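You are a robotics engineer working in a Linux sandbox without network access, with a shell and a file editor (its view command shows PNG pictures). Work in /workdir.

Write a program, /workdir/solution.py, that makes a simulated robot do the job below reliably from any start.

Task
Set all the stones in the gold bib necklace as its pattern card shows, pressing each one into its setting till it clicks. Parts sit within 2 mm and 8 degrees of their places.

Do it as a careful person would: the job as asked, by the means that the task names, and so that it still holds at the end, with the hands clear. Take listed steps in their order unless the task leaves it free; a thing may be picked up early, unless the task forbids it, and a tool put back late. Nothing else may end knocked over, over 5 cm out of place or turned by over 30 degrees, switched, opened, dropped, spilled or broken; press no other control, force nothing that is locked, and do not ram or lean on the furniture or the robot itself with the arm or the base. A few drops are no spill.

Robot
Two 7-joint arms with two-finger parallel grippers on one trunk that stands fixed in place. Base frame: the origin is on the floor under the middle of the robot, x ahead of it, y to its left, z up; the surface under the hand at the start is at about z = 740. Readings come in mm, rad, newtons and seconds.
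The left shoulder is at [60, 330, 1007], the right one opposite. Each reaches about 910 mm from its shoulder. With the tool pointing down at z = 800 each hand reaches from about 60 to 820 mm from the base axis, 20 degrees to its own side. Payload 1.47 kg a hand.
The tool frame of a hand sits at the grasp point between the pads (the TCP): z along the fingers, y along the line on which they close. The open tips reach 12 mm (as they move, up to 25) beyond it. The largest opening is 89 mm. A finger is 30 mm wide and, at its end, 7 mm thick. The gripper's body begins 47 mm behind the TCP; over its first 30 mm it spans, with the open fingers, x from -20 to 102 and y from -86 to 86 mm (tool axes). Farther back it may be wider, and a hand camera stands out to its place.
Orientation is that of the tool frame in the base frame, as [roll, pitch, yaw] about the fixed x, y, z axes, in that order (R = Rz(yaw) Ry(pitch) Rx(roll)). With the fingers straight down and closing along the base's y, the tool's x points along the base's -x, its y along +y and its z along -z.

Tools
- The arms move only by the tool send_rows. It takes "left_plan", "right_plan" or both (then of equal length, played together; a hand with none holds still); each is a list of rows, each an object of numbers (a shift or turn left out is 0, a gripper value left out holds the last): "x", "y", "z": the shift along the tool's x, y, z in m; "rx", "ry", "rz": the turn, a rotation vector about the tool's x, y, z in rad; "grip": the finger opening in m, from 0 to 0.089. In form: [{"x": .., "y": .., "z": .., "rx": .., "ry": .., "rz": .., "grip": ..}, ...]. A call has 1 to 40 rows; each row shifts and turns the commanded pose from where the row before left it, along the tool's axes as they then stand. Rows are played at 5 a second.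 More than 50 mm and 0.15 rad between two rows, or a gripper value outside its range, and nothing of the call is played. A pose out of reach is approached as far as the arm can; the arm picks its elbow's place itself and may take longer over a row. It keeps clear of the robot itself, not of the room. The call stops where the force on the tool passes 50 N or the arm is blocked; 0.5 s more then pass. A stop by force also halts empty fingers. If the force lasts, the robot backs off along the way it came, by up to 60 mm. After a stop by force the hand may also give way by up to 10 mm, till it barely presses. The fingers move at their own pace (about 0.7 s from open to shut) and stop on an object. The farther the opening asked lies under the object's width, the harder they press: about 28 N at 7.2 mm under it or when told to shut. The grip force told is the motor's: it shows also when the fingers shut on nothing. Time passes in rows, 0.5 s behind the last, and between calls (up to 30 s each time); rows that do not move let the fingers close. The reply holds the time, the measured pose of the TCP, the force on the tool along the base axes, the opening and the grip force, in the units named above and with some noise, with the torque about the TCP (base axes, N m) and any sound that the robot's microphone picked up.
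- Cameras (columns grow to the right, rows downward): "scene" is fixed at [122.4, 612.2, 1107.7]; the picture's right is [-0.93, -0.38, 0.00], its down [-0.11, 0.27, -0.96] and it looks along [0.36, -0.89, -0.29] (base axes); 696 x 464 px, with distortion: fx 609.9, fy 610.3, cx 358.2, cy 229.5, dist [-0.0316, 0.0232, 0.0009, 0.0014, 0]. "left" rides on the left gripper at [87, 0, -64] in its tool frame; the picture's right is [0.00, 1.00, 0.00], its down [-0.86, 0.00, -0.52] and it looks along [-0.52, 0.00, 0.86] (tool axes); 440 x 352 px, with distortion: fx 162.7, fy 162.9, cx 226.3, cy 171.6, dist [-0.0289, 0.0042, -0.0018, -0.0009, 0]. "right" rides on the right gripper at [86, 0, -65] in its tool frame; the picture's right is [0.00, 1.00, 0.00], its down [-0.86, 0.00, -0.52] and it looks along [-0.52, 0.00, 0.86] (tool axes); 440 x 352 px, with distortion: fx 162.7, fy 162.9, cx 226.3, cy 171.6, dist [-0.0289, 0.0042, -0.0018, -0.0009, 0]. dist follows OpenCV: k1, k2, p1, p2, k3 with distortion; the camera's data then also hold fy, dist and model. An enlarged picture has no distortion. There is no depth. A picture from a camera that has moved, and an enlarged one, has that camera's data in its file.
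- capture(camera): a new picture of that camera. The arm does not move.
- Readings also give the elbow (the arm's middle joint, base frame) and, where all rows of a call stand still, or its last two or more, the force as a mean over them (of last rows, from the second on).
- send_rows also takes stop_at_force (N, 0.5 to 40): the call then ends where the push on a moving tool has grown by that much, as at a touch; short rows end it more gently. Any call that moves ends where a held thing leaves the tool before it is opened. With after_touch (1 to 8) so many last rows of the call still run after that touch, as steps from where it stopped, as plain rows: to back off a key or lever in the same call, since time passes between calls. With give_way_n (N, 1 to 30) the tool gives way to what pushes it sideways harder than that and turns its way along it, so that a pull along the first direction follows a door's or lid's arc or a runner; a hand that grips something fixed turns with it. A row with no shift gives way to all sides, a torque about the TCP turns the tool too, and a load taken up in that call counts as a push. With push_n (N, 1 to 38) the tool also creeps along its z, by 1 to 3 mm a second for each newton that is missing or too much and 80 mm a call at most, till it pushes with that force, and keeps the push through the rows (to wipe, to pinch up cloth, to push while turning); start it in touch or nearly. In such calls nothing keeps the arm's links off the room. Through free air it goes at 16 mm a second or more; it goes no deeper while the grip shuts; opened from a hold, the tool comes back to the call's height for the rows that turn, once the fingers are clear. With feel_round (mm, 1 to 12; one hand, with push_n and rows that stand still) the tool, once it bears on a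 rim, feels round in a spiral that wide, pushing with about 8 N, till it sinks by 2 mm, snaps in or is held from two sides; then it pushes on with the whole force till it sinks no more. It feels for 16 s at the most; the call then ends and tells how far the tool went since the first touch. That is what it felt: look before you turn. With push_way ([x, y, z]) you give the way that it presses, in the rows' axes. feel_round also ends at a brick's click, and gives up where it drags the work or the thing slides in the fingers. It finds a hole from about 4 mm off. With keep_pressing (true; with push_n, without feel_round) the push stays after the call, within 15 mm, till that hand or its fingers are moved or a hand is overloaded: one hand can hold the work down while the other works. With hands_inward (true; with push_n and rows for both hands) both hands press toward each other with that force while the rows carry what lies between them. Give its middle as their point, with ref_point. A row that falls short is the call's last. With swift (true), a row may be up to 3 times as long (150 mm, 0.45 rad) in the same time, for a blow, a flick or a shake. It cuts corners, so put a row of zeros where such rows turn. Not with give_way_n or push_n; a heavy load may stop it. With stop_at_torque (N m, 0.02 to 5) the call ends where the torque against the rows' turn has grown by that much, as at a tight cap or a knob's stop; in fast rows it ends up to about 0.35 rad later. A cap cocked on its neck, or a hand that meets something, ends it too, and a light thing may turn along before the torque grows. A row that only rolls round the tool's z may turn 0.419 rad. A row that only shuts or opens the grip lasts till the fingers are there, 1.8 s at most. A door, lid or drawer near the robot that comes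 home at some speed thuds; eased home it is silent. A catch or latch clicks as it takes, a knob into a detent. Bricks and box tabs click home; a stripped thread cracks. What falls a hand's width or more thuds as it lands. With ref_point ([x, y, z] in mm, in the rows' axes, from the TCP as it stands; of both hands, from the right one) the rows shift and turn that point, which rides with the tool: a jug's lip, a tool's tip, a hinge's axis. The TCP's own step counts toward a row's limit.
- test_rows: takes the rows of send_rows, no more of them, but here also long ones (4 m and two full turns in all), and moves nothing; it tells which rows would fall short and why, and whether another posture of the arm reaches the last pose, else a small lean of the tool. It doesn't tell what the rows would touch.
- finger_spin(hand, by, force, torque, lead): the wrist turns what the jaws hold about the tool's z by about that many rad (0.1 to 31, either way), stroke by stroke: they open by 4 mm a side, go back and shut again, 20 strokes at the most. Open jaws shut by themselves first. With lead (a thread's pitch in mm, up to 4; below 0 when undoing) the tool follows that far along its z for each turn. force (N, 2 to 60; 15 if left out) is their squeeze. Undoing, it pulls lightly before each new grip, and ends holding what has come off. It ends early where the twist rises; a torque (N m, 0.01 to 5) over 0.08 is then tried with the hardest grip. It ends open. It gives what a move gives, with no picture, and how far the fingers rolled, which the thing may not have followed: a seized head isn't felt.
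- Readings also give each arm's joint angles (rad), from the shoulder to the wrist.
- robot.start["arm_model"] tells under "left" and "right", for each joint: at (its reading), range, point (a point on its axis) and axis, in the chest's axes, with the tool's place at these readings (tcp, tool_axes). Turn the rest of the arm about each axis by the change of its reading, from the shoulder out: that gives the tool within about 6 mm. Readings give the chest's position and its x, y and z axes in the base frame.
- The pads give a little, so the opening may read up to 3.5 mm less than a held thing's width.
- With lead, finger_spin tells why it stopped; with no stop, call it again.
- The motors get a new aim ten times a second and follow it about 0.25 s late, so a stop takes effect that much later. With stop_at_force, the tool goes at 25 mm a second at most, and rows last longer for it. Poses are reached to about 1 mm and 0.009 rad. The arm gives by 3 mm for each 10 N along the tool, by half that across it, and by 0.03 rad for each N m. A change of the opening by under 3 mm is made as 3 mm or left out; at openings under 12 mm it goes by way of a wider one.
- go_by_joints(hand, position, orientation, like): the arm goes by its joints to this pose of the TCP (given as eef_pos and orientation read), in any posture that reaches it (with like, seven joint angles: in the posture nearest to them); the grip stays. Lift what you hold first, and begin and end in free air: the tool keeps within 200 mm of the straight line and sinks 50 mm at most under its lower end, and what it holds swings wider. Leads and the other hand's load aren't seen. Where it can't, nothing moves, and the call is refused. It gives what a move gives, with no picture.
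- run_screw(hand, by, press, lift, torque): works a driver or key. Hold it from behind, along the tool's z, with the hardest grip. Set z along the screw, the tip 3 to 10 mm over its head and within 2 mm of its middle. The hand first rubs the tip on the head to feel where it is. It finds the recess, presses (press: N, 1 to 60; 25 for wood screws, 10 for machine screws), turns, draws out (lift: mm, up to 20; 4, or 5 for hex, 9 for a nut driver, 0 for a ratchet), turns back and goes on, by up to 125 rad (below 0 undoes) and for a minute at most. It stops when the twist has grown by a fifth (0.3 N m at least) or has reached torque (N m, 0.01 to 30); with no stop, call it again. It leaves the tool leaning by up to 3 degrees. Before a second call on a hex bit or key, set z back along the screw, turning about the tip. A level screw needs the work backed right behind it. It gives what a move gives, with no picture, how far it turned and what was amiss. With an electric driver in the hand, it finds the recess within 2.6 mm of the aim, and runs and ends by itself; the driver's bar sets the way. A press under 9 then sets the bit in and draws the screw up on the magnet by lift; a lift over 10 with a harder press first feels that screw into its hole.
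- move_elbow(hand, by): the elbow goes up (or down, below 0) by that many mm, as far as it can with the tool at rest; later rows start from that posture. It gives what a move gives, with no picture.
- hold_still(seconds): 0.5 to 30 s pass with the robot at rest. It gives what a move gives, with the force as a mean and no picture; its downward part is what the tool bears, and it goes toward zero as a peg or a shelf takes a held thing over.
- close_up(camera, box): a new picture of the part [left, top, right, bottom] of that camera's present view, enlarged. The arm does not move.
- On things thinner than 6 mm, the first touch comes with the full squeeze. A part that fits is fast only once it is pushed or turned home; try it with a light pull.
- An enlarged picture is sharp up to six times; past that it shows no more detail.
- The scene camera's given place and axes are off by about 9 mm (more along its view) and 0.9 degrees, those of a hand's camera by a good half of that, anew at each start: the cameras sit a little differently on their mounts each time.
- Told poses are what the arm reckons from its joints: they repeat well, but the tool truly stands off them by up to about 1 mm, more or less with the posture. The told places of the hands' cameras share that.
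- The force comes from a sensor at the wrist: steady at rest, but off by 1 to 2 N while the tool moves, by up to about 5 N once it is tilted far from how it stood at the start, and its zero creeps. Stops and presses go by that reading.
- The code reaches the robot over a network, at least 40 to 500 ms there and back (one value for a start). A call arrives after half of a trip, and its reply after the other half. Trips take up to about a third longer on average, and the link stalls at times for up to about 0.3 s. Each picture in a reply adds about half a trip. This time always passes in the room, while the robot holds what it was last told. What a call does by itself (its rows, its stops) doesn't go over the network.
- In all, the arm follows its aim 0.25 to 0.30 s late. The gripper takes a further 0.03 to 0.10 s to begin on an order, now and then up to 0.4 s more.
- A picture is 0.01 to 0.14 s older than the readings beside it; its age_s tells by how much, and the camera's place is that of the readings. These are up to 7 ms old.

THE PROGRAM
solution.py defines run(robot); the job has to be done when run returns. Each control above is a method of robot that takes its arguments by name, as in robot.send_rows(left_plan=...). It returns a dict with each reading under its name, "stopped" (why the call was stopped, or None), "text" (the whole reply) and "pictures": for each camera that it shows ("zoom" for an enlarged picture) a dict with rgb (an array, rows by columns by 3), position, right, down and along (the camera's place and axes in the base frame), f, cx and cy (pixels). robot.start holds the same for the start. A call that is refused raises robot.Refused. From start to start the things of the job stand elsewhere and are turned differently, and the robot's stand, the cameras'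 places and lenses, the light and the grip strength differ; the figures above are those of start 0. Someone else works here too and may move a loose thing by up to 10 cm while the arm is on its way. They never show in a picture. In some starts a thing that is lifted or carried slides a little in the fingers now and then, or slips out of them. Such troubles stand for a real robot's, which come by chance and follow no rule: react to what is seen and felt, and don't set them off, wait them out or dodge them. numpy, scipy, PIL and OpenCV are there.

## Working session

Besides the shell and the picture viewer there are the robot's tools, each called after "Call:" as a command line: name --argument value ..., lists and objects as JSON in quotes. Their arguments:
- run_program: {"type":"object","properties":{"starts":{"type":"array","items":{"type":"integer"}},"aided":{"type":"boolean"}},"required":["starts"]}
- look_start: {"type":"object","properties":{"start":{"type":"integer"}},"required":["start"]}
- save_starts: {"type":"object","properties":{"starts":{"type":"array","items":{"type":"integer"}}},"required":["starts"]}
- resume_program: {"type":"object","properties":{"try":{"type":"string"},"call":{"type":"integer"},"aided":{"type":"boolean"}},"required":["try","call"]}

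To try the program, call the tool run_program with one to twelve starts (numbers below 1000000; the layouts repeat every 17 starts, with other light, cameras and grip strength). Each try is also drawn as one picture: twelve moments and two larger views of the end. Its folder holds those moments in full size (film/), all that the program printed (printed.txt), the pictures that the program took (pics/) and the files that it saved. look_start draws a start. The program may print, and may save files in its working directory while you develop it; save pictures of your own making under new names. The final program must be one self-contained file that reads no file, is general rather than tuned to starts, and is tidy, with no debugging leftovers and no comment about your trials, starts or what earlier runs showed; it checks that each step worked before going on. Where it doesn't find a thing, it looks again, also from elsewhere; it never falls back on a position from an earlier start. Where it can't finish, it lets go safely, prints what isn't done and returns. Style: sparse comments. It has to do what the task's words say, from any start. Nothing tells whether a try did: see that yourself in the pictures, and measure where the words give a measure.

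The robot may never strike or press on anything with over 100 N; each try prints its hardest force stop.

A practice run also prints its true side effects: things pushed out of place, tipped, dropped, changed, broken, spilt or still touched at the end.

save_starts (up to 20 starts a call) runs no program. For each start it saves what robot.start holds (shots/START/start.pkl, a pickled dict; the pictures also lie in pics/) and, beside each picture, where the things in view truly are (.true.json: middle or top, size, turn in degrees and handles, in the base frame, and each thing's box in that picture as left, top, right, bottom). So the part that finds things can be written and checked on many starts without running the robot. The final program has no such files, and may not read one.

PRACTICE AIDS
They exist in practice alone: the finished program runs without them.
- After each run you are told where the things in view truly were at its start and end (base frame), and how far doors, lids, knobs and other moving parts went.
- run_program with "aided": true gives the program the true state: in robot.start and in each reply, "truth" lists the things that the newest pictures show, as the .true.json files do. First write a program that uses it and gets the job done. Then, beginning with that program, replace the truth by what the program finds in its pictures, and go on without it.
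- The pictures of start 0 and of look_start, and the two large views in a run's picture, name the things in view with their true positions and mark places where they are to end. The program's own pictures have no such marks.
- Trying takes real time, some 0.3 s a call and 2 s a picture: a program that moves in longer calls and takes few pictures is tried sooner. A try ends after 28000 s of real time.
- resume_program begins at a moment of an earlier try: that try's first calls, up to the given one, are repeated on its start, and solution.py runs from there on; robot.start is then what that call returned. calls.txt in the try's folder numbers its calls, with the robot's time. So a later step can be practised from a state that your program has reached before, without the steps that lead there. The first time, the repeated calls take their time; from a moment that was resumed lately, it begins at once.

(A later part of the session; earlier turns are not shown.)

```bash
cd /workdir; cat dev/src/a_base.py dev/src/b_model.py dev/src/c_arm.py
```

```text
"""Sets the stones of the bib necklace as its pattern card shows. Units: mm, rad, N."""
from dataclasses import dataclass
from itertools import product

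import cv2
import numpy as np
from scipy import ndimage, optimize
from scipy.spatial.transform import Rotation

UP = np.array([0., 0., 1.])
TABLE = 740.
DEG = np.pi / 180


class Trouble(Exception):
    pass


def unit(v):
    return v / np.linalg.norm(v, axis=-1, keepdims=True)


def wrap(angle, period=2 * np.pi):
    return (angle + period / 2) % period - period / 2


def rotation(vector):
    return cv2.Rodrigues(np.asarray(vector, float))[0]


def spin(angle):
    return rotation(angle * UP)


def level(angle):
    return np.array([np.cos(angle), np.sin(angle), 0.])


def bearing(vector):
    return np.arctan2(vector[1], vector[0])


def at_height(points, z):
    points = np.asarray(points, float)[..., :2]
    return np.concatenate([points, np.full(points.shape[:-1] + (1,), z)], -1)


def attitude(heading, lean=0.):
    """Tool axes with the camera's side facing `heading` and raised by `lean`; the jaws close level."""
    return Rotation.from_euler('ZXY', [heading, np.pi, lean]).as_matrix()


# ---------------------------------------------------------------- the parts
# The bib's frame: origin in the middle of the neck opening, x away from the pendant, z on the plate.

STONE_HEIGHT = 11.45
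STONE_MIDDLE = 5.1 * UP
CROWN = ((0., 1.), (7.5, 1.), (10.1, 0.8), (STONE_HEIGHT, 0.52))
BEZEL = ((0., 1.92), (3.6, 1.92), (3.6, 1.05), (2.57, 0.35), (0.1, 0.35))
PLATE = 3.0
PLATE_LEVEL = TABLE + 23
RESTING = 1.8
BOARD = np.array([[-184., -107.], [74., 107.]])
BOARD_TOP = PLATE_LEVEL - PLATE
TRAY_FLOOR, TRAY_RIM = TABLE + 4, TABLE + 9


def mirrored(half):
    half = np.array(half, float)
    return np.vstack([half, half[half[:, 1] > 0][::-1] * [1, -1]])


def ellipse(a, b, corners=16, phase=0.):
    angles = phase + np.arange(corners) * 2 * np.pi / corners
    return np.c_[a * np.cos(angles), b * np.sin(angles)]


def square(half, flat=0.7):
    return half * mirrored([(1, flat), (flat, 1), (-flat, 1), (-1, flat)])


def side_normals(outline):
    return unit(np.roll(outline, -1, 0) - outline)[:, ::-1] * [1, -1]


def grown(outline, by):
    normals = side_normals(outline)
    before = np.roll(normals, 1, 0)
    return outline + by * (normals + before) / (1 + (normals * before).sum(1, keepdims=True))


class Solid:
    """Points on the edges of a surface through a series of rings, each with the two faces that meet there."""

    def __init__(self, rings, closed):
        rings = np.array(rings)
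        self.corners = rings.reshape(-1, 3)
        ahead = np.roll(rings, -1, 1)
        facets = unit(np.cross(ahead[:-1] - rings[:-1], rings[1:] - rings[:-1]))
        lid = np.tile(UP, (1, rings.shape[1], 1))
        faces = np.concatenate([-lid, facets, lid] if closed else [facets[:1], facets, facets[-1:]])
        edges = [np.stack([rings, ahead, faces[:-1], faces[1:]], 2)]
        if closed:
            edges.append(np.stack([rings[:-1], rings[1:], facets, np.roll(facets, 1, 1)], 2))
        edges = np.concatenate(edges).reshape(-1, 4, 3)
        lengths = np.linalg.norm(edges[:, 1] - edges[:, 0], axis=1)
        counts = np.maximum(1, (lengths / 0.9).astype(int))
        shares = np.concatenate([(np.arange(n) + 1) / (n + 1) for n in counts])
        edges = edges.repeat(counts, 0)
        self.points = edges[:, 0] + shares[:, None] * (edges[:, 1] - edges[:, 0])
        self.tangents = unit(edges[:, 1] - edges[:, 0])
        self.faces = edges[:, 2:]


class Cut(Solid):
    """A stone's shape: its outline, how often it repeats in a turn, and the lines the jaws can hold it on."""

    def __init__(self, name, outline, repeats, holds, poor_holds=()):
        super().__init__([at_height(outline * scale, z) for z, scale in CROWN], closed=True)
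        self.name, self.outline, self.period = name, outline, 2 * np.pi / repeats
        self.holds, self.sure = np.r_[holds, poor_holds] * DEG, len(holds)
        self.setting = Solid([at_height(grown(outline, by), z) for z, by in BEZEL], closed=False)

    def upright(self, foot):
        return [Pose(foot, spin(yaw)) for yaw in np.arange(0, self.period - 0.01, 7.5 * DEG)]

    def tumbled(self, foot):
        """Sets of like poses of a stone that lies upside down, on its side or on the slope of its crown."""
        sides = {round(bearing(normal) % self.period, 2) for normal, a, b in
                 zip(side_normals(self.outline), self.outline, np.roll(self.outline, -1, 0))
                 if abs((a + b) @ unit(b - a)) < np.linalg.norm(b - a) + 1}
        sets = [[pose.rot @ rotation([0, np.pi, 0]) for pose in self.upright(foot)]]
        sets += [[spin(yaw) @ rotation([0, tilt, 0]) @ spin(-side) for side in sides for yaw in yaws]
                 for tilt in np.array([65, 90, 120]) * DEG for yaws in np.arange(0, 360, 10).reshape(4, -1) * DEG]
        return [[Pose(foot - self.foot(Pose(np.zeros(3), turn)), turn) for turn in turns] for turns in sets]

    def foot(self, pose):
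        """The point under the stone's middle, as low as its lowest corner."""
        return at_height(pose(STONE_MIDDLE), pose(self.corners)[:, 2].min())


ANY_WAY = np.arange(0.5, 8) * 22.5
SMALL_ROUND = Cut('small round', ellipse(8, 8), 16, ANY_WAY)
BIG_ROUND = Cut('big round', ellipse(9.5, 9.5), 16, ANY_WAY)
OVAL = Cut('oval', ellipse(11, 8), 2, [90], [0])
HEXAGON = Cut('hexagon', ellipse(11, 11, 6, np.pi / 6), 6, (0, 60, 120))
SMALL_SQUARE = Cut('small square', square(8), 4, (0, 90), (45, 135))
BIG_SQUARE = Cut('big square', square(10), 4, (0, 90), (45, 135))
TEARDROP = Cut('teardrop', mirrored([(14.1, 0), (8.6, 4.45), (2.35, 8.05), (-2.9, 10), (-7.1, 9.55), (-10.7, 7.45),
                                     (-13.15, 4.05), (-14.05, 0)]), 1, [90], [0])

# Cut, distance from the neck's middle and bearing. Those that the jaws can hold in fewest ways come first.
LAYOUT = ((HEXAGON, 82, 0), (BIG_SQUARE, 116, 0), (OVAL, 116, 19), (OVAL, 116, -19), (TEARDROP, 155, 0),
          (SMALL_SQUARE, 82, 46), (SMALL_SQUARE, 82, -46), (BIG_ROUND, 82, 23), (BIG_ROUND, 82, -23),
          (SMALL_ROUND, 116, 38), (SMALL_ROUND, 116, -38), (SMALL_ROUND, 82, 69), (SMALL_ROUND, 82, -69))
SEATS = [np.array([-r * np.cos(a * DEG), r * np.sin(a * DEG), 0.]) for _, r, a in LAYOUT]
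BIB_EDGE = mirrored([(-9.24, 71.17), (-26.91, 92.67), (-48.41, 86.97), (-68.00, 83.41), (-96.37, 86.52),
                     (-112.98, 67.53), (-125.45, 47.39), (-139.03, 26.67), (-170.09, 14.46), (-176.3, 0)])
NECK_EDGE = np.array([63.75 * level(a * DEG)[:2] - [0.65, 0] for a in range(260, 99, -5)])
BIB_OUTLINE = np.vstack([BIB_EDGE, NECK_EDGE])
BIB_MIDDLE = np.array([-85., 0., 0.])


@dataclass
class Pose:
    pos: np.ndarray
    rot: np.ndarray

    def __call__(self, points):
        return np.asarray(points) @ self.rot.T + self.pos

    def __matmul__(self, other):
        return Pose(self(other.pos), self.rot @ other.rot)

    def inverse(self):
        return Pose(-self.pos @ self.rot, self.rot.T)

    @property
    def yaw(self):
        return bearing(self.rot[:, 0])

    @property
    def tilt(self):
        return np.arccos(np.clip(self.rot[2, 2], -1, 1))


def standing(x, y, z, yaw):
    return Pose(np.array([x, y, z], float), spin(yaw))


# ---------------------------------------------------------------- the arm
# An aim is [x, y, z, heading, lean] of the right hand.

TIP = 25.
CAMERA_AT = np.array([86.2, 0., -65.])
SHOULDER = np.array([60., -330., 1007.])
HEADING_LIMIT = 112 * DEG


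def tool_at(aim):
    return Pose(np.array(aim[:3]), attitude(*aim[3:]))


def raised(aim, by):
    return aim + [0, 0, by, 0, 0]


def turn_between(first, second):
    return Rotation.from_matrix(first.T @ second).as_rotvec()


def route(aims, step=30., eased=True):
    """The aims of the rows that lead along straight legs from the first aim to the last."""
    rows = []
    for start, goal in zip(aims, aims[1:]):
        span = goal - start
        rolls_only = not span[:3].any() and not start[4] and not goal[4]
        count = max(np.linalg.norm(span[:3]) / step, np.hypot(*span[3:]) / (0.24 if rolls_only else 0.095))
        shares = np.linspace(0, 1, int(np.ceil(count)) + 1)[1:]
        rows += [start + span * (share ** 2 * (3 - 2 * share) if eased else share) for share in shares]
    return rows


class Linkage:
    """The arm's joints, to foresee where a move takes the elbow."""

    def __init__(self, start):
        model, chest = start['arm_model']['right'], np.array(start['chest position'])
        self.zero, self.limits = np.array(model['at']), np.array(model['range']).T
        self.points, self.axes = model['point'] + chest, unit(np.array(model['axis']))
        self.tool = Pose(model['tcp'] + chest, Rotation.from_matrix(np.transpose(model['tool_axes'])).as_matrix())
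        self.limits[:, [0, 2]] = [[-1.35], [1.35]]
        self.elbow_limit = SHOULDER[1] - 5

    def place(self, joints):
        frame, points, axes = Pose(np.zeros(3), np.eye(3)), [], []
        for point, axis, angle in zip(self.points, self.axes, joints - self.zero):
            points.append(frame(point))
            axes.append(frame.rot @ axis)
            turn = rotation(axis * angle)
            frame = frame @ Pose(point - turn @ point, turn)
        tool = frame @ self.tool
        return tool, np.hstack([np.cross(axes, tool.pos - points), axes]).T, points[3]

    def reach(self, joints, goal):
        for _ in range(2):
            tool, jacobian, _ = self.place(joints)
            change = np.linalg.pinv(jacobian) @ np.r_[goal.pos - tool.pos, tool.rot @ turn_between(tool.rot, goal.rot)]
            joints = joints + change / max(1., np.abs(change).max() / 0.4)
        return joints

    def ease(self, joints):
        """How far the elbow and the joints are from their limits, in mm or the like."""
        _, side, height = self.place(joints)[2]
        travel = np.minimum(joints - self.limits[0], self.limits[1] - joints).min()
        return min(side - self.elbow_limit, -130 - side, height - 1030, 100 * travel - 5)

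    def outlook(self, joints, rows):
        """How many of the rows can be played at ease, and the least ease on the way."""
        least = self.ease(joints)
        floor = min(0, least - 3)
        for count in range(0, len(rows), 2):
            joints = self.reach(joints, tool_at(rows[min(count + 1, len(rows) - 1)]))
            least = min(least, self.ease(joints))
            if least < floor:
                return count, least
        return len(rows), least

    def swings(self, joints):
        """Runs of postures that swing the elbow round with the tool at rest."""
        tool, jacobian, _ = self.place(joints)
        for sign in (1, -1):
            way, postures = sign * np.linalg.svd(jacobian)[2][-1], [joints]
            for _ in range(12):
                idle = np.linalg.svd(self.place(postures[-1])[1])[2][-1]
                way = idle * np.sign(idle @ way)
                postures.append(self.reach(postures[-1] + 0.2 * way, tool))
                if self.ease(postures[-1]) < min(self.ease(joints), 0) - 8:
                    break
                yield postures[:0:-3][::-1]

    def prepare(self, joints, rows):
        """The swing to make before the rows, if one helps."""
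        count, least = self.outlook(joints, rows)
        if count == len(rows) and least > -10:
            return []
        best, swing = max(((self.outlook(run[-1], rows), run) for run in self.swings(joints)),
                          key=lambda option: option[0], default=((0, 0), []))
        return swing if best > (count, least) and (best[0] == len(rows) or count == 0) else []


class Arm:
    def __init__(self, robot):
        self.robot = robot
        self.linkage = Linkage(robot.start)
        self.clicked = self.popped = self.pressing = False
        self.read(robot.start)
        self.adopt_reading()

    def read(self, reply):
        self.pos = np.array(reply['right_eef_pos'], float)
        self.rot = Rotation.from_euler('xyz', reply['right_orientation']).as_matrix()
        self.force = np.array(reply.get('right_mean force', reply['right_contact_force']), float)
        self.width = reply['right_gripper_width']
        self.holding = self.width > 9 and reply['right_gripper_force'] > 8
        self.joints = np.array(reply['right_joint angles'])
        self.clicked |= any(sound in str(reply.get('heard')) for sound in ('snap', 'click'))
        self.popped |= 'pop' in str(reply.get('heard'))

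    def adopt_reading(self):
        heading = np.arctan2(self.rot[0, 1], -self.rot[1, 1])
        heading = wrap(heading + self.joints[6]) - self.joints[6]
        self.aim = np.r_[self.pos, heading, np.arctan2(self.rot[2, 0], -self.rot[2, 2])]
        self.aim_rot = self.rot

    def play(self, aims, grip=None, feel=None):
        """Sends one row for each aim. Returns False if the arm was stopped or fell short.

        Rows are steps from a commanded pose that isn't told, so its estimate is drawn toward the readings.
        """
        rows, start = [], self.aim
        while np.linalg.norm(askew := turn_between(self.aim_rot, attitude(*start[3:]))) > 0.05:
            rows.append(dict(zip(('rx', 'ry', 'rz'), (0.04 * unit(askew)).tolist())))
            self.aim_rot = self.aim_rot @ rotation(0.04 * unit(askew))
        if abs(aims[0][3] - start[3]) > 0.14:  # so fast a roll needs a row to itself
            aims = [np.r_[aims[0][:3], start[3:]]] + aims
        for aim in aims:
            rot = attitude(*aim[3:])
            change = np.r_[self.aim_rot.T @ (aim - self.aim)[:3] / 1000, turn_between(self.aim_rot, rot)]
            rows.append(dict(zip(('x', 'y', 'z', 'rx', 'ry', 'rz'), change.round(7).tolist())))
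            if grip is not None:
                rows[-1]['grip'] = float(np.clip(grip, 0, 88)) / 1000
            self.aim, self.aim_rot = aim, rot
        options = {'stop_at_force': feel} if feel else {}
        for first in range(0, len(rows), 40):
            reply = self.robot.send_rows(right_plan=rows[first:first + 40], **options)
            self.read(reply)
            if reply['stopped']:
                break
        span, miss = self.aim - start, self.pos - self.aim[:3]
        astray = np.linalg.norm(miss) > 5 or np.linalg.norm(turn_between(self.rot, self.aim_rot)) > 0.05
        if reply['stopped'] and "row's line" in reply['stopped'] and np.abs(span[3:]).max() < 0.02:
            way = unit(span[:3])
            self.aim = np.r_[start[:3] + way * (way @ (self.pos - start[:3])), self.aim[3:]]
            return False
        if reply['stopped'] or (astray and not self.pressing):
            self.adopt_reading()
            return False
        if np.linalg.norm(span[:3]) > 3.5 and not self.pressing:
            self.aim = self.aim + np.r_[miss / 2, 0, 0]
        return True

    def move(self, goal, grip=None, step=30., feel=None, rest=0):
        return self.play(route([self.aim, goal], step, not feel) + [goal] * rest or [goal], grip, feel)

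    def go(self, *aims, grip=None):
        """Goes through free air along the aims, with the elbow kept in."""
        rows = route([self.aim, *aims]) + [aims[-1]]
        while rows:
            for posture in self.linkage.prepare(self.joints, rows):
                try:
                    self.read(self.robot.go_by_joints(
                        hand='right', position=self.aim[:3].tolist(), like=posture.tolist(),
                        orientation=Rotation.from_matrix(self.aim_rot).as_euler('xyz').tolist()))
                except self.robot.Refused:
                    break
            count = max(1, self.linkage.outlook(self.joints, rows)[0])  # the swing may not have come about
            if not self.play(rows[:count], grip):
                return False
            rows = rows[count:]
        return True

    def shift(self, by, **options):
        return self.move(self.aim + np.r_[by, 0, 0], **options)

    def grip(self, width):
        return self.move(self.aim, width, rest=1)

    def touch(self, goal):
        """Sinks slowly toward an aim till it meets something."""
        self.move(goal, step=1., feel=3.)
```

```bash
cd /workdir; cat dev/src/h_plan.py dev/src/i_job.py
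```

```text
# ---------------------------------------------------------------- choosing grasps

CRUISE = TABLE + 73
CARD_WIDTH = 420.
LEANS = np.array([0, -10, 10, -15, 15, -20, 20, -25, 25, -30]) * DEG


@dataclass(eq=False)
class Stone:
    cut: Cut
    pose: Pose
    colour: np.ndarray
    score: float
    checked: bool = False

    @property
    def foot(self):
        return self.cut.foot(self.pose)

    @property
    def upright(self):
        return self.pose.tilt < 3 * DEG

    @property
    def tumbled(self):
        return self.pose.tilt > 45 * DEG

    @property
    def upside_down(self):
        return self.pose.tilt > 150 * DEG

    @property
    def on_board(self):
        return self.foot[2] > BOARD_TOP - 5

    def holds(self):
        """Bearings of the lines on which the jaws can close on it, each with how much it is disliked."""
        if self.tumbled and not self.upside_down:
            axis = bearing(self.pose.rot[:, 2])
            return [(axis + np.pi / 2, 0.), (axis, 6.)]
        return [(bearing(self.pose.rot @ level(hold)), 4. * (rank >= self.cut.sure))
                for rank, hold in enumerate(self.cut.holds)]

    def span(self, line):
        """Its width along a line, and the greatest height at which both jaws still meet it."""
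        corners = self.pose(self.cut.corners)
        across = corners @ level(line)
        return np.ptp(across), min(corners[side > side.max() - 1.4, 2].max() for side in (across, -across)) - 1


@dataclass
class Grasp:
    aim: np.ndarray
    width: float
    opening: float
    slack: float  # how much higher than aimed the jaws would still hold
    roll: float  # by leaning this much more, the hand turns the stone's crown upward
    final: bool  # the stone can go to its seat without being put down
    lift: float = 0.  # how far the aim was raised to clear what lies round the stone

    def above(self):
        return np.r_[self.aim[:2], max(CRUISE, self.aim[2] + 15), self.aim[3:]]

    def lift_over(self, points):
        """How much higher the hand must stay for the closing fingers to pass over the points."""
        lean = self.aim[4]
        x, y, z = tool_at(self.aim).inverse()(points).T
        x, depth = x * np.copysign(1, lean), TIP + 0.7 - z
        lift = np.minimum(depth / np.cos(lean), (16 + x) / (np.sin(abs(lean)) + 1e-6))
        return lift[(x < 16) & (np.abs(y) < self.opening / 2 + 8.5 + depth / 5)].max(initial=0.)


def hand_corners(opening):
    knuckle = 56 + 0.34 * opening
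    return np.vstack([box((-16, 16), (-knuckle, knuckle), [-48]), box((-38, 38), (-52, 52), (-60, -150)),
                      box([-57], (-30, 30), (-78, -122)), box((75, 111), (-21, 21), (-60, -100)),
                      at_height(ellipse(53, 53, 8), -170.)])


class Room:
    """Where the hand may be: over the ground that the stones lie on, short of the card and within reach."""

    def __init__(self, board, card):
        self.board, self.card = board, card
        self.right, self.left = board.pos[1] - 190, board.pos[1] + 190

    def include(self, stones):
        sides = sorted(stone.foot[1] for stone in stones)
        self.right = min([self.right] + [side - 40 for side in sides[1:]])
        self.left = max([self.left] + [side + 40 for side in sides[:-1]])

    def off_board(self, points):
        """How far points lie beside the board; below 0 over it."""
        local = self.board.inverse()(points)[..., :2]
        return np.maximum(BOARD[0] - local, local - BOARD[1]).max(-1)

    def off_card(self, points):
        """How far points lie before the card, which leans back, or beside it."""
        x, y, z = self.card.inverse()(points).T
        return np.maximum(0.55 * z - x, np.abs(y) - CARD_WIDTH / 2)

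    def spare(self, aim, opening):
        tool = tool_at(aim)
        corners = tool(hand_corners(opening))
        _, y, z = corners.T
        wrist = tool(-247 * UP)
        stretch = wrist - SHOULDER
        stretch -= 76 * unit(stretch - tool.rot[:, 2] * (stretch @ tool.rot[:, 2]))
        stretch = np.linalg.norm(stretch)
        return min(min(y.min(), tool(-205 * UP)[1] - 110) - min(self.right, aim[1] - 25),
                   max(self.left, aim[1] + 25) - y[z < TABLE + 140].max(initial=-np.inf),
                   self.off_card(corners).min() - 15, 2 * (z.min() - TABLE - 40), 642 - stretch, stretch - 165)

    def round_board(self, away, z):
        """Points all round the board at a distance and a height."""
        (a, b), (c, d) = BOARD + [[-away], [away]]
        return at_height(self.board(edge_samples(np.array([(a, b), (c, b), (c, d), (a, d), (a, b)]), 0.)[0]), z)


def finger_gap(pos, heading, opening, points):
    """The gap between the fingertips round `pos` and the nearest of the points."""
    local = np.abs((points - pos) @ spin(heading))
    return np.maximum(local[:, 0] - 16, local[:, 1] - opening / 2 - 7.5).min(initial=np.inf)


def points_of(placed):
    return np.vstack([np.zeros((0, 3))] + [pose(solid.points) for solid, pose in placed])


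def grasps(stone, board):
    """Each way to hold a stone with the fingertips just clear of the ground, and how much it is disliked.

    Beside the stone's own lines, those of the board are offered: they may be the only ones with room.
    A stone to be rolled is held near the fingers' middle, so that it comes down together with them.
    """
    foot, holds = stone.foot, stone.holds()
    leans = [0.] if stone.upright and stone.on_board else LEANS
    for rank, (line, cost) in enumerate(holds + [(board.yaw, 15.), (board.yaw + np.pi / 2, 15.)]):
        (width, top), own = stone.span(line), rank < len(holds)
        opening = width + (5 if foot[2] > PLATE_LEVEL - 1 else 8)
        cost += 2 * stone.upside_down * stone.span(line + np.pi / 2)[0]
        for heading in wrap(line + np.array([1, -1]) * np.pi / 2):
            roll, usual = 0., 8
            if own and stone.on_board and stone.upside_down:
                roll, usual = 81 * DEG, 1.5
            elif own and stone.on_board and stone.tumbled and stone.pose.rot[:, 2] @ level(heading) > 0.4:
                roll, usual = 50 * DEG, 4
            for lean, shift in product(leans, (0, -5, 5, -9, 9)):
                along = shift - np.sign(lean) * usual
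                z = foot[2] + (1.3 + (15 + along * np.sign(lean)) * np.sin(abs(lean)) if lean else 3.)
                if abs(heading) < HEADING_LIMIT and abs(along) < 14:
                    aim = np.r_[at_height(foot, z) - attitude(heading, lean) @ [along, 0, TIP], heading, lean]
                    final = own and stone.upright and not lean and not shift
                    yield (Grasp(aim, width, opening, top - z, roll * (lean + roll < 52 * DEG), final),
                           cost + 0.8 * abs(shift) + 6 * (abs(along) > 10))


def choose_grasp(stone, obstacles, room, now, seat, neighbours, failed):
    """The best grasp for a stone. Those like the aims in `failed` are avoided."""
    def nearby(points):
        return points[np.linalg.norm(points - stone.foot, axis=1) < 50]

    obstacles = nearby(np.vstack([obstacles, room.round_board(0, BOARD_TOP)]))
    behind = room.off_board(stone.pose(stone.cut.corners)).max()
    rim = nearby(room.round_board(behind + 2, TRAY_RIM))  # beside the board, a tray may stand close behind the stone
    rim_cost = 5 * (stone.foot[2] < TABLE + 2 and behind < 75)
    options = []
    for grasp, cost in grasps(stone, room.board):
        heading, lean = grasp.aim[3:]
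        grasp.lift = grasp.lift_over(obstacles)
        grasp.aim, grasp.slack = raised(grasp.aim, grasp.lift), grasp.slack - grasp.lift
        cost += 4 * grasp.lift + 50 * max(0, 1.3 - grasp.slack) + rim_cost * grasp.lift_over(rim)
        cost += 25 * abs(lean + grasp.roll / 2) - 50 * bool(grasp.roll) + abs(heading - now[3])
        cost += 2 * max(0, -room.spare(grasp.aim, grasp.opening))
        cost += sum(np.interp(np.linalg.norm(aim - grasp.aim), (0, 6, 40), (35, 12, 0)) * np.cos(heading - aim[3]) ** 4
                    for aim in failed)
        detour = 100 if stone.upright and stone.foot[2] == BOARD_TOP else 6
        if grasp.final:
            heading += wrap(seat.yaw - stone.pose.yaw, stone.cut.period)
            direct = 3 * abs(heading) + 6 * max(0, 2.5 - finger_gap(seat.pos, heading, grasp.width + 4, neighbours))
            grasp.final = not grasp.lift and abs(heading) < HEADING_LIMIT and direct < detour
        options.append((cost + (direct if grasp.final else detour), grasp))
    return min(options, key=lambda option: option[0])[1]


# ---------------------------------------------------------------- the job

RELAY_SPOTS = np.array([(-30., 0.), (-5., -28.), (-5., 28.), (22., 0.)])
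SURVEY_STATIONS = ((-130, 0, 257), (-50, 90, 210), (-190, -70, 230))
SURVEY_TILES = [(u, v) for u, vs in ((-215, (-235, 255)), (-25, (-235, 255, 10)), (-215, [10]), (165, (-235, 255)))
                for v in vs]
note = lambda *a, **k: None


class Job:
    def __init__(self, robot):
        self.robot = robot
        self.arm = Arm(robot)
        self.eye = Eye(robot, self.arm)
        self.bib = self.room = self.white = self.tints = None
        self.bib_touched = False
        self.todo = list(range(len(LAYOUT)))
        self.loose = {}
        self.shunned, self.failed = [], []

    def seat(self, index):
        return self.bib @ Pose(SEATS[index] + RESTING * UP, np.eye(3))

    def set_stones(self):
        return [(LAYOUT[i][0], self.seat(i)) for i in range(len(LAYOUT)) if i not in self.todo]

    def grounds_under(self, pos):
        """The heights that a stone at this place may lie on, the likeliest first."""
        if cv2.pointPolygonTest(BIB_OUTLINE.astype(np.float32), tuple(self.bib.inverse()(pos)[:2]), False) > 0:
            return [PLATE_LEVEL + RESTING]
        away = self.room.off_board(pos)
        return [BOARD_TOP] if away < 0 else [TABLE] if away < 30 else [TRAY_FLOOR, TABLE]

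    def lifted(self):
        now = self.arm.aim
        return raised(now, max(0, CRUISE - now[2]))

    def travel(self, aim, grip=None):
        """Goes to an aim above the work. Larger turns are made upright and over the bib."""
        now, way = self.arm.aim, [self.lifted()]
        if abs(aim[3] - now[3]) > 0.3:
            local = np.clip(self.bib.inverse()(now[:3]), [-130, -60, 0], [-15, 60, 200])
            hub = at_height(self.bib(local), max(CRUISE, min(now[2], aim[2])))
            way += [np.r_[hub, now[3], 0], np.r_[hub, aim[3], 0]]
        return self.arm.go(*way, aim, grip=grip)

    def over_bib(self, u, v, height, lean=0.):
        return np.r_[self.bib([u, v, height]), self.bib.yaw, lean]

    # -- getting to know the bench

    def park_left(self):
        start = self.robot.start
        axes = Rotation.from_euler('xyz', start['left_orientation']).as_matrix()
        shift = (np.array([330., 310., 1120.]) - start['left_eef_pos']) @ axes / 1000
        count = int(np.linalg.norm(shift) / 0.035) + 1
        self.robot.send_rows(left_plan=[dict(zip('xyz', (shift / count).tolist()))] * count)

    def find_bib(self):
        for pos in ((440, -200, 1050), (580, -200, 1050), (440, -80, 1050), (480, -310, 1050)):
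            self.arm.go(np.r_[pos, 0.85 * self.arm.aim[3], 0], np.r_[pos, 0, 0], np.r_[pos, 0, 30 * DEG], grip=88)
            view = self.eye.look()
            match, bib = spot_bib(view)
            note('bib', match, bib.pos)
            if match > 0.75:
                self.bib = bib
                if self.calibrate(view):
                    return
        raise Trouble('the necklace was not found')

    def look_at_bib(self, margin):
        return self.eye.look(self.bib(at_height(BIB_EDGE + margin * unit(BIB_EDGE - BIB_MIDDLE[:2]), 0.)))

    def calibrate(self, first_view):
        """Views of the bib from three sides give both its place and how the camera sits on the hand."""
        views = []
        for heading, height in ((0, 155), (0, 85), (-90, 85), (-90, 155), (90, 155), (90, 85)):
            heading = self.bib.yaw + heading * DEG
            pos = self.bib(BIB_MIDDLE + height * UP) - 45 * level(heading)
            self.arm.go(np.r_[pos, self.arm.aim[3], 0], np.r_[pos, heading, 0], grip=0)
            views.append(self.look_at_bib(20))
        self.eye.register(views + [first_view])
        bib, mount, agreeing = fit_bib(views, self.bib, self.eye.mount, (14, 8, 4, 2, 1, 1), calibrate=True)
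        note('calibrated', bib.pos, bib.yaw, mount, agreeing, self.eye.offset, self.eye.on_tool.pos)
        if agreeing > 120:
            self.bib, self.eye.mount = bib, mount
        return agreeing > 120

    def track_bib(self):
        """The bib has some play between its pins. If it is farther off than that, it is sought anew."""
        for height in (None, 200, 290):
            if height:
                self.travel(self.over_bib(-130, 0, height, 31 * DEG))
                self.bib = spot_bib(self.eye.look())[1]
            self.travel(self.over_bib(-130, 0, 120), grip=0)
            bib, _, agreeing = fit_bib([self.look_at_bib(20)], self.bib, self.eye.mount, (12, 6, 3, 1.5, 1))
            note('track', bib(BIB_MIDDLE) - self.bib(BIB_MIDDLE), bib.yaw - self.bib.yaw, agreeing)
            if agreeing > 150:
                self.bib, self.bib_touched = bib, False
                return
        raise Trouble('the necklace was lost from sight')

    def read_pattern(self):
        for u, v in ((15, 0), (-30, 70), (-30, -70), (-80, 0)):
            self.travel(self.over_bib(u, v, 357, 45 * DEG), grip=88)
            view = self.eye.look()
            pattern = read_card(view.rgb)
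            if pattern:
                self.white, self.tints, foot = pattern
                left, right = view.ground(foot, TABLE)
                self.room = Room(self.bib, Pose((left + right) / 2, spin(bearing(left - right) - np.pi / 2)))
                note('card', self.room.card.pos - self.bib.pos, self.room.card.yaw / DEG)
                return
        raise Trouble('the pattern card could not be read')

    # -- finding the stones

    def misfit(self, colour, index):
        """How badly a colour suits a seat, the more so if the card shows it on another stone of that cut."""
        gaps = np.linalg.norm(self.tints - colour, axis=1)
        return 3 * gaps[index] - 2 * min(gap for gap, (cut, *_) in zip(gaps, LAYOUT) if cut is LAYOUT[index][0])

    def stone(self, view, cut, score, pose):
        return Stone(cut, pose, tint(colour_of(view, cut, pose), self.white), score)

    def look_closely(self, cut, feet, reach):
        """Beside the board a stone can only have fallen, so there it is tried in every pose."""
        view = self.eye.look(feet[0] + box((-12 - reach, 12 + reach), (-12 - reach, 12 + reach), (0, 12)))
        sure = 0.62 if 0 < self.room.off_board(feet[0]) < 42 or self.failed else 0.42
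        stone = self.stone(view, cut, *Edges(view).find_stone(cut, feet, reach, sure))
        note('close', cut.name, stone.score, stone.foot, stone.foot - feet[0], stone.pose.tilt / DEG,
             view=view, cut=cut, pose=stone.pose)
        return stone

    def may_lie_at(self, pos):
        """Rules out the set stones, those drawn on the card and what is far from the work."""
        u, v, _ = self.bib.inverse()(pos)
        return (abs(v) < 320 and -340 < u < 200 and self.room.off_card(pos) > 10
                and all(np.linalg.norm((pos - seat.pos)[:2]) > 10 for _, seat in self.set_stones()))

    def stones_in(self, view, seats):
        edges, found = Edges(view), []
        smooth = cv2.blur(view.rgb, (7, 7))
        for pixel in blobs(view, TABLE + 12):
            z = self.grounds_under(view.ground(pixel, PLATE_LEVEL + 5))[0]
            foot = view.ground(pixel, z + 7) - 7 * UP
            colour = tint(smooth[int(pixel[1]), int(pixel[0])], self.white)
            for cut in {LAYOUT[i][0] for i in seats if self.misfit(colour, i) < 0.7 and self.may_lie_at(foot)}:
                score, pose = edges.find(cut, cut.upright(foot), 7)
                if score > 0.13 and view.shows(view.project(pose(cut.corners))).all():
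                    found.append(self.stone(view, cut, score, pose))
        return found

    def allot(self, found):
        """Gives each empty seat the likeliest of the stones found, none of them twice."""
        offers = [(stone.score - 0.3 * self.misfit(stone.colour, i), i, stone) for stone in found for i in self.todo
                  if stone.cut is LAYOUT[i][0] and self.misfit(stone.colour, i) < 0.6]
        self.loose = {}
        for _, index, stone in sorted(offers, key=lambda offer: -offer[0]):
            if index not in self.loose and all(np.linalg.norm((stone.foot - other.foot)[:2]) > 13
                                               for other in self.loose.values()):
                self.loose[index] = stone

    def sift(self, found):
        """Allots the stones found. Doubtful ones must bear an enlarged look, the more so in an odd place."""
        while True:
            self.allot(found)
            stone = next((stone for stone in self.loose.values() if not stone.checked), None)
            if stone is None:
                return
            found.remove(stone)
            if stone.score < 0.4:
                stone = self.look_closely(stone.cut, [stone.foot], 6)
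            u, v, _ = self.bib.inverse()(stone.foot)
            odd = u > 75 or abs(v) > 265 or any(np.linalg.norm(stone.foot - spot) < 8 for spot in self.shunned)
            if stone.score > (0.38 if odd else 0.28) and self.may_lie_at(stone.foot):
                stone.checked = True
                found.append(stone)

    def survey(self):
        """Looks the bench over, from more sides if need be, until each empty seat has its stone."""
        found, missing = list(self.loose.values()), [i for i in self.todo if i not in self.loose]
        for station in SURVEY_STATIONS:
            self.travel(self.over_bib(*station, 31 * DEG), grip=0)
            for count, (u, v) in enumerate(SURVEY_TILES, 1):
                view = self.eye.look(self.bib(box((u - 116, u + 116), (v - 145, v + 145), [-15])))
                found += self.stones_in(view, missing)
                if count >= 4:
                    self.sift(found)
                    if sum(stone.score > 0.33 for stone in self.loose.values()) == len(self.todo):
                        break
            note('survey', count, {i: (s.foot.round().tolist(), round(float(s.score), 2)) for i, s in self.loose.items() if i in missing})
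            if len(self.loose) == len(self.todo):
                return

    def inspect(self, index, reach):
        """Looks at a seat's stone from close by. Tells whether it is there."""
        foot = self.loose[index].foot
        stone = self.look_closely(LAYOUT[index][0], [at_height(foot, z) for z in self.grounds_under(foot)], reach)
        note('inspect', index, stone.score, self.misfit(stone.colour, index))
        if stone.score > 0.3 and self.misfit(stone.colour, index) < 0.75 and self.may_lie_at(stone.foot):
            self.loose[index], stone.checked = stone, True
            return True
        self.shunned.append(foot)
        return False

    # -- handling a stone

    def plan(self, index):
        others = self.set_stones() + [(other.cut, other.pose) for i, other in self.loose.items() if i != index]
        return choose_grasp(self.loose[index], others, self.room, self.arm.aim, self.seat(index), self.set_stones(),
                            self.failed)

    def approach(self, index):
        """Brings the open jaws over a seat's stone, as it lies now. Gives the grasp, or None."""
        grasp = self.plan(index)
        for _ in range(3):
            self.travel(grasp.above(), grasp.width + 8)
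            if not self.inspect(index, 12):
                self.failed.append(grasp.aim)
                return None
            grasp = self.plan(index)
            change = grasp.above() - self.arm.aim
            if np.linalg.norm(change[:3]) < 8 and np.hypot(*change[3:]) < 0.3:
                break
        return grasp if self.travel(grasp.above(), grasp.width + 8) else None

    def pick(self, stone, grasp):
        """Takes hold of a stone. Gives its pose in the hand, or None."""
        arm = self.arm
        if stone.on_board and stone.upright:
            arm.move(grasp.aim, step=5., feel=5.)
        else:
            if arm.move(raised(grasp.aim, 1), step=5., feel=5.):
                arm.touch(raised(grasp.aim, -9))
            note('floor', arm.pos[2] - grasp.aim[2])
            self.bib_touched |= stone.on_board
            arm.shift(np.clip(grasp.aim[2] + 1 - arm.pos[2], 1., 1.5 if grasp.aim[4] else 3.) * UP)
        high = arm.pos[2] - grasp.aim[2]
        if high < grasp.slack:
            arm.grip(max(0, grasp.width - (8 if grasp.final else 14)))
        hold = Pose(arm.pos, arm.rot).inverse() @ stone.pose
        note('picked', grasp.aim[3:] / DEG, arm.pos - grasp.aim[:3], arm.width - grasp.width, hold.pos, grasp.final, grasp.roll / DEG, arm.holding)
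        hold.pos[1] -= hold(STONE_MIDDLE)[1]
        if arm.holding and -10 < arm.width - grasp.width < 4.5:
            grasp.final &= abs(high) < 2 and abs(arm.width - grasp.width) < 1.5
            return hold
        self.failed.append(grasp.aim)
        self.let_go(max(arm.width, grasp.width) + 6)
        return None

    def let_go(self, opening):
        self.arm.grip(opening)
        self.arm.move(self.lifted())

    def set_down(self):
        """Sinks till the held stone bears on something and lets it go. Tells whether it was still held."""
        arm = self.arm
        if arm.holding:
            arm.touch(raised(arm.aim, TABLE + 10 - arm.aim[2]))
        held = arm.holding
        note('set down', arm.pos, held)
        self.let_go(arm.width + 6)
        return held

    def carry(self, aim):
        return self.travel(raised(aim, max(12, CRUISE - aim[2]))) and self.arm.holding

    def relay(self, index, grasp, hold):
        """Stands the stone on the board inside the neck ring, where it can be taken anew."""
        arm, cut = self.arm, LAYOUT[index][0]
        heading, lean = grasp.aim[3:]
        if grasp.roll:
            heading, lean = 85 * DEG, lean + grasp.roll
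        elif self.loose[index].tumbled:
            heading, lean = np.copysign(1.6, heading), 0.
        elif not lean:
            heading = np.clip(self.heading_for(cut, hold), -1.8, 1.8)
        turned = Pose(np.zeros(3), attitude(heading, lean))
        lowest = turned(np.vstack([hold(cut.corners), box((-15, 15), [0], [TIP])]))[:, 2].min()
        others = [other.foot for i, other in self.loose.items() if i != index]
        spots = sorted(self.bib(at_height(RELAY_SPOTS, -PLATE)),
                       key=lambda spot: -min([45.] + [np.linalg.norm(spot - other) for other in others]))
        for spot in spots:
            aim = np.r_[spot - at_height(turned(hold(STONE_MIDDLE)), lowest), heading, lean]
            if not self.carry(aim) or arm.move(raised(aim, 5), step=5., feel=5.):
                break
        self.loose[index].pose = standing(*spot, (turned @ hold).yaw)
        return self.set_down()

    def heading_for(self, cut, hold):
        now = Pose(self.arm.pos, self.arm.rot) @ hold
        return self.arm.aim[3] + wrap(self.bib.yaw - now.yaw, cut.period)

    def seating_aim(self, index, hold):
        heading = self.heading_for(LAYOUT[index][0], hold)
        return np.r_[self.seat(index).pos - attitude(heading) @ hold.pos, heading, 0]

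    def line_up(self, index, hold):
        """Sees the held stone and its setting in one picture. Gives the aim that brings them together, or None."""
        cut, base = LAYOUT[index][0], self.bib @ Pose(SEATS[index], np.eye(3))
        held = Pose(self.arm.pos, self.arm.rot) @ hold
        view = self.eye.look(np.vstack([held(1.2 * cut.corners), base(1.25 * cut.setting.corners)]))
        expected, edges = view.tool @ hold, Edges(view)
        score, seen = edges.find(cut, [Pose(expected.pos, spin(expected.yaw + turn * DEG)) for turn in (0, -5, 5)], 4)
        freer, loose = edges.refine(cut, seen, 'xyrdab')
        note('in hand', score, (seen.pos - expected.pos) @ view.tool.rot, wrap(seen.yaw - expected.yaw) / DEG,
             freer, loose.pos[2] - seen.pos[2], loose.tilt / DEG, view=view, cut=cut, pose=seen)
        if score < 0.22 or np.linalg.norm(seen.pos - expected.pos) > 1.7 or (
                freer > score + 0.04 and (loose.tilt > 4 * DEG or abs(loose.pos[2] - seen.pos[2]) > 3)):
            return None
        view.free &= 1 - view.mask(seen(1.06 * cut.corners))
        score, setting = Edges(view).find(cut.setting, [base], 4, 'xy')
        note('setting', index, score, setting.pos - base.pos, view=view, cut=cut, pose=setting)
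        if score < 0.2:
            return None
        self.bib = Pose(self.bib.pos + setting.pos - base.pos, self.bib.rot)
        return self.seating_aim(index, view.tool.inverse() @ seen)

    def land(self, aim):
        """Sinks the stone into its setting. If it bears on the rim, it is lifted and tried again."""
        arm = self.arm
        if not arm.move(raised(aim, 9), step=6., feel=5.):
            return False
        miss = np.zeros(5)
        for allowed in (0.55, 0.55, 1.):
            if not arm.move(raised(aim - miss, 3.5), step=3., feel=5.):
                return False
            arm.touch(raised(aim - miss, -8))
            note('landed', arm.pos - aim[:3])
            if arm.pos[2] < aim[2] + allowed:
                return True
            miss[:2] = 0.6 * (arm.pos - aim[:3])[:2]
        return False

    def place(self, index, grasp, hold):
        """Puts the held stone into its setting or, failing that, down for a new grasp. False if it is lost."""
        for _ in range(2 * grasp.final):
            aim = self.seating_aim(index, hold)
            if not self.carry(aim - np.r_[15 * level(aim[3]), 0, 0]):
                break
            self.bib_touched = True
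            aim = self.line_up(index, hold)
            if aim is None:
                break
            if self.land(aim) and self.arm.holding:
                self.let_go(self.arm.width + 4)
                self.loose[index].pose = self.seat(index)
                return True
        return self.arm.holding and self.relay(index, grasp, hold)

    def in_setting(self, index):
        stone, seat = self.loose[index], self.seat(index)
        return (np.linalg.norm(stone.foot - seat.pos) < 1.7 and stone.upright
                and abs(wrap(stone.pose.yaw - seat.yaw, stone.cut.period)) < 12 * DEG)

    def press(self, index):
        """Presses the stone down with the shut fingertips till it clicks."""
        arm = self.arm
        top = np.r_[self.seat(index).pos + (STONE_HEIGHT + TIP) * UP, arm.aim[3], 0]
        arm.move(raised(top, CRUISE - top[2]), grip=0, rest=1)
        arm.clicked, self.bib_touched = False, True
        if arm.move(raised(top, 3), step=5., feel=5., rest=2):
            unloaded, sink = arm.force, 7.
            arm.pressing = True
            for _ in range(16):
                load = arm.force - unloaded
                if arm.clicked or load[2] > 43 or arm.pos[2] < top[2] - 4.5:
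                    break
                if not arm.shift(np.r_[0.3 * load[:2], -sink], step=2., rest=2):
                    break
                sink = np.clip((46 - (arm.force - unloaded)[2]) / 3.5, 1., 4.)
                note('  load', arm.force - unloaded, arm.pos - top[:3], arm.aim[:3] - top[:3])
            note('pressed', index, arm.clicked)
            arm.pressing = False
            arm.move(raised(top, 5), step=6.)
        arm.move(self.lifted())
        return arm.clicked

    def set_stone(self, index):
        self.shunned, self.failed = [], []
        for _ in range(10):
            if self.bib_touched:
                self.track_bib()
            if index not in self.loose:
                self.survey()
            if index not in self.loose:
                return
            grasp = self.approach(index)
            hold = self.pick(self.loose[index], grasp) if grasp else None
            if grasp and not hold:
                continue
            if not grasp or not self.place(index, grasp, hold):
                del self.loose[index]
            elif self.in_setting(index) and self.inspect(index, 4) and self.in_setting(index) and self.press(index):
                del self.loose[index]
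                self.todo.remove(index)
                return

    def work(self):
        self.park_left()
        self.find_bib()
        self.read_pattern()
        self.survey()
        self.room.include(self.loose.values())
        self.arm.linkage.elbow_limit = min(self.arm.linkage.elbow_limit, self.room.right + 150)
        for _ in range(2):
            for index in list(self.todo):
                self.set_stone(index)

    def withdraw(self):
        """Sets down what the hand may hold and takes it clear of the work."""
        if self.arm.holding:
            self.set_down()
        self.arm.move(self.lifted())
        if self.bib:
            self.travel(self.over_bib(-130, 0, 200, 31 * DEG))


def run(robot):
    job = Job(robot)
    try:
        job.work()
    except (Trouble, robot.Refused) as trouble:
        print('Stopped:', trouble)
    job.withdraw()
    for index in job.todo:
        print(f'Not set: the {LAYOUT[index][0].name} stone at {SEATS[index][:2].round()} on the bib')
    if not job.todo:
        print('All stones are set.')
```

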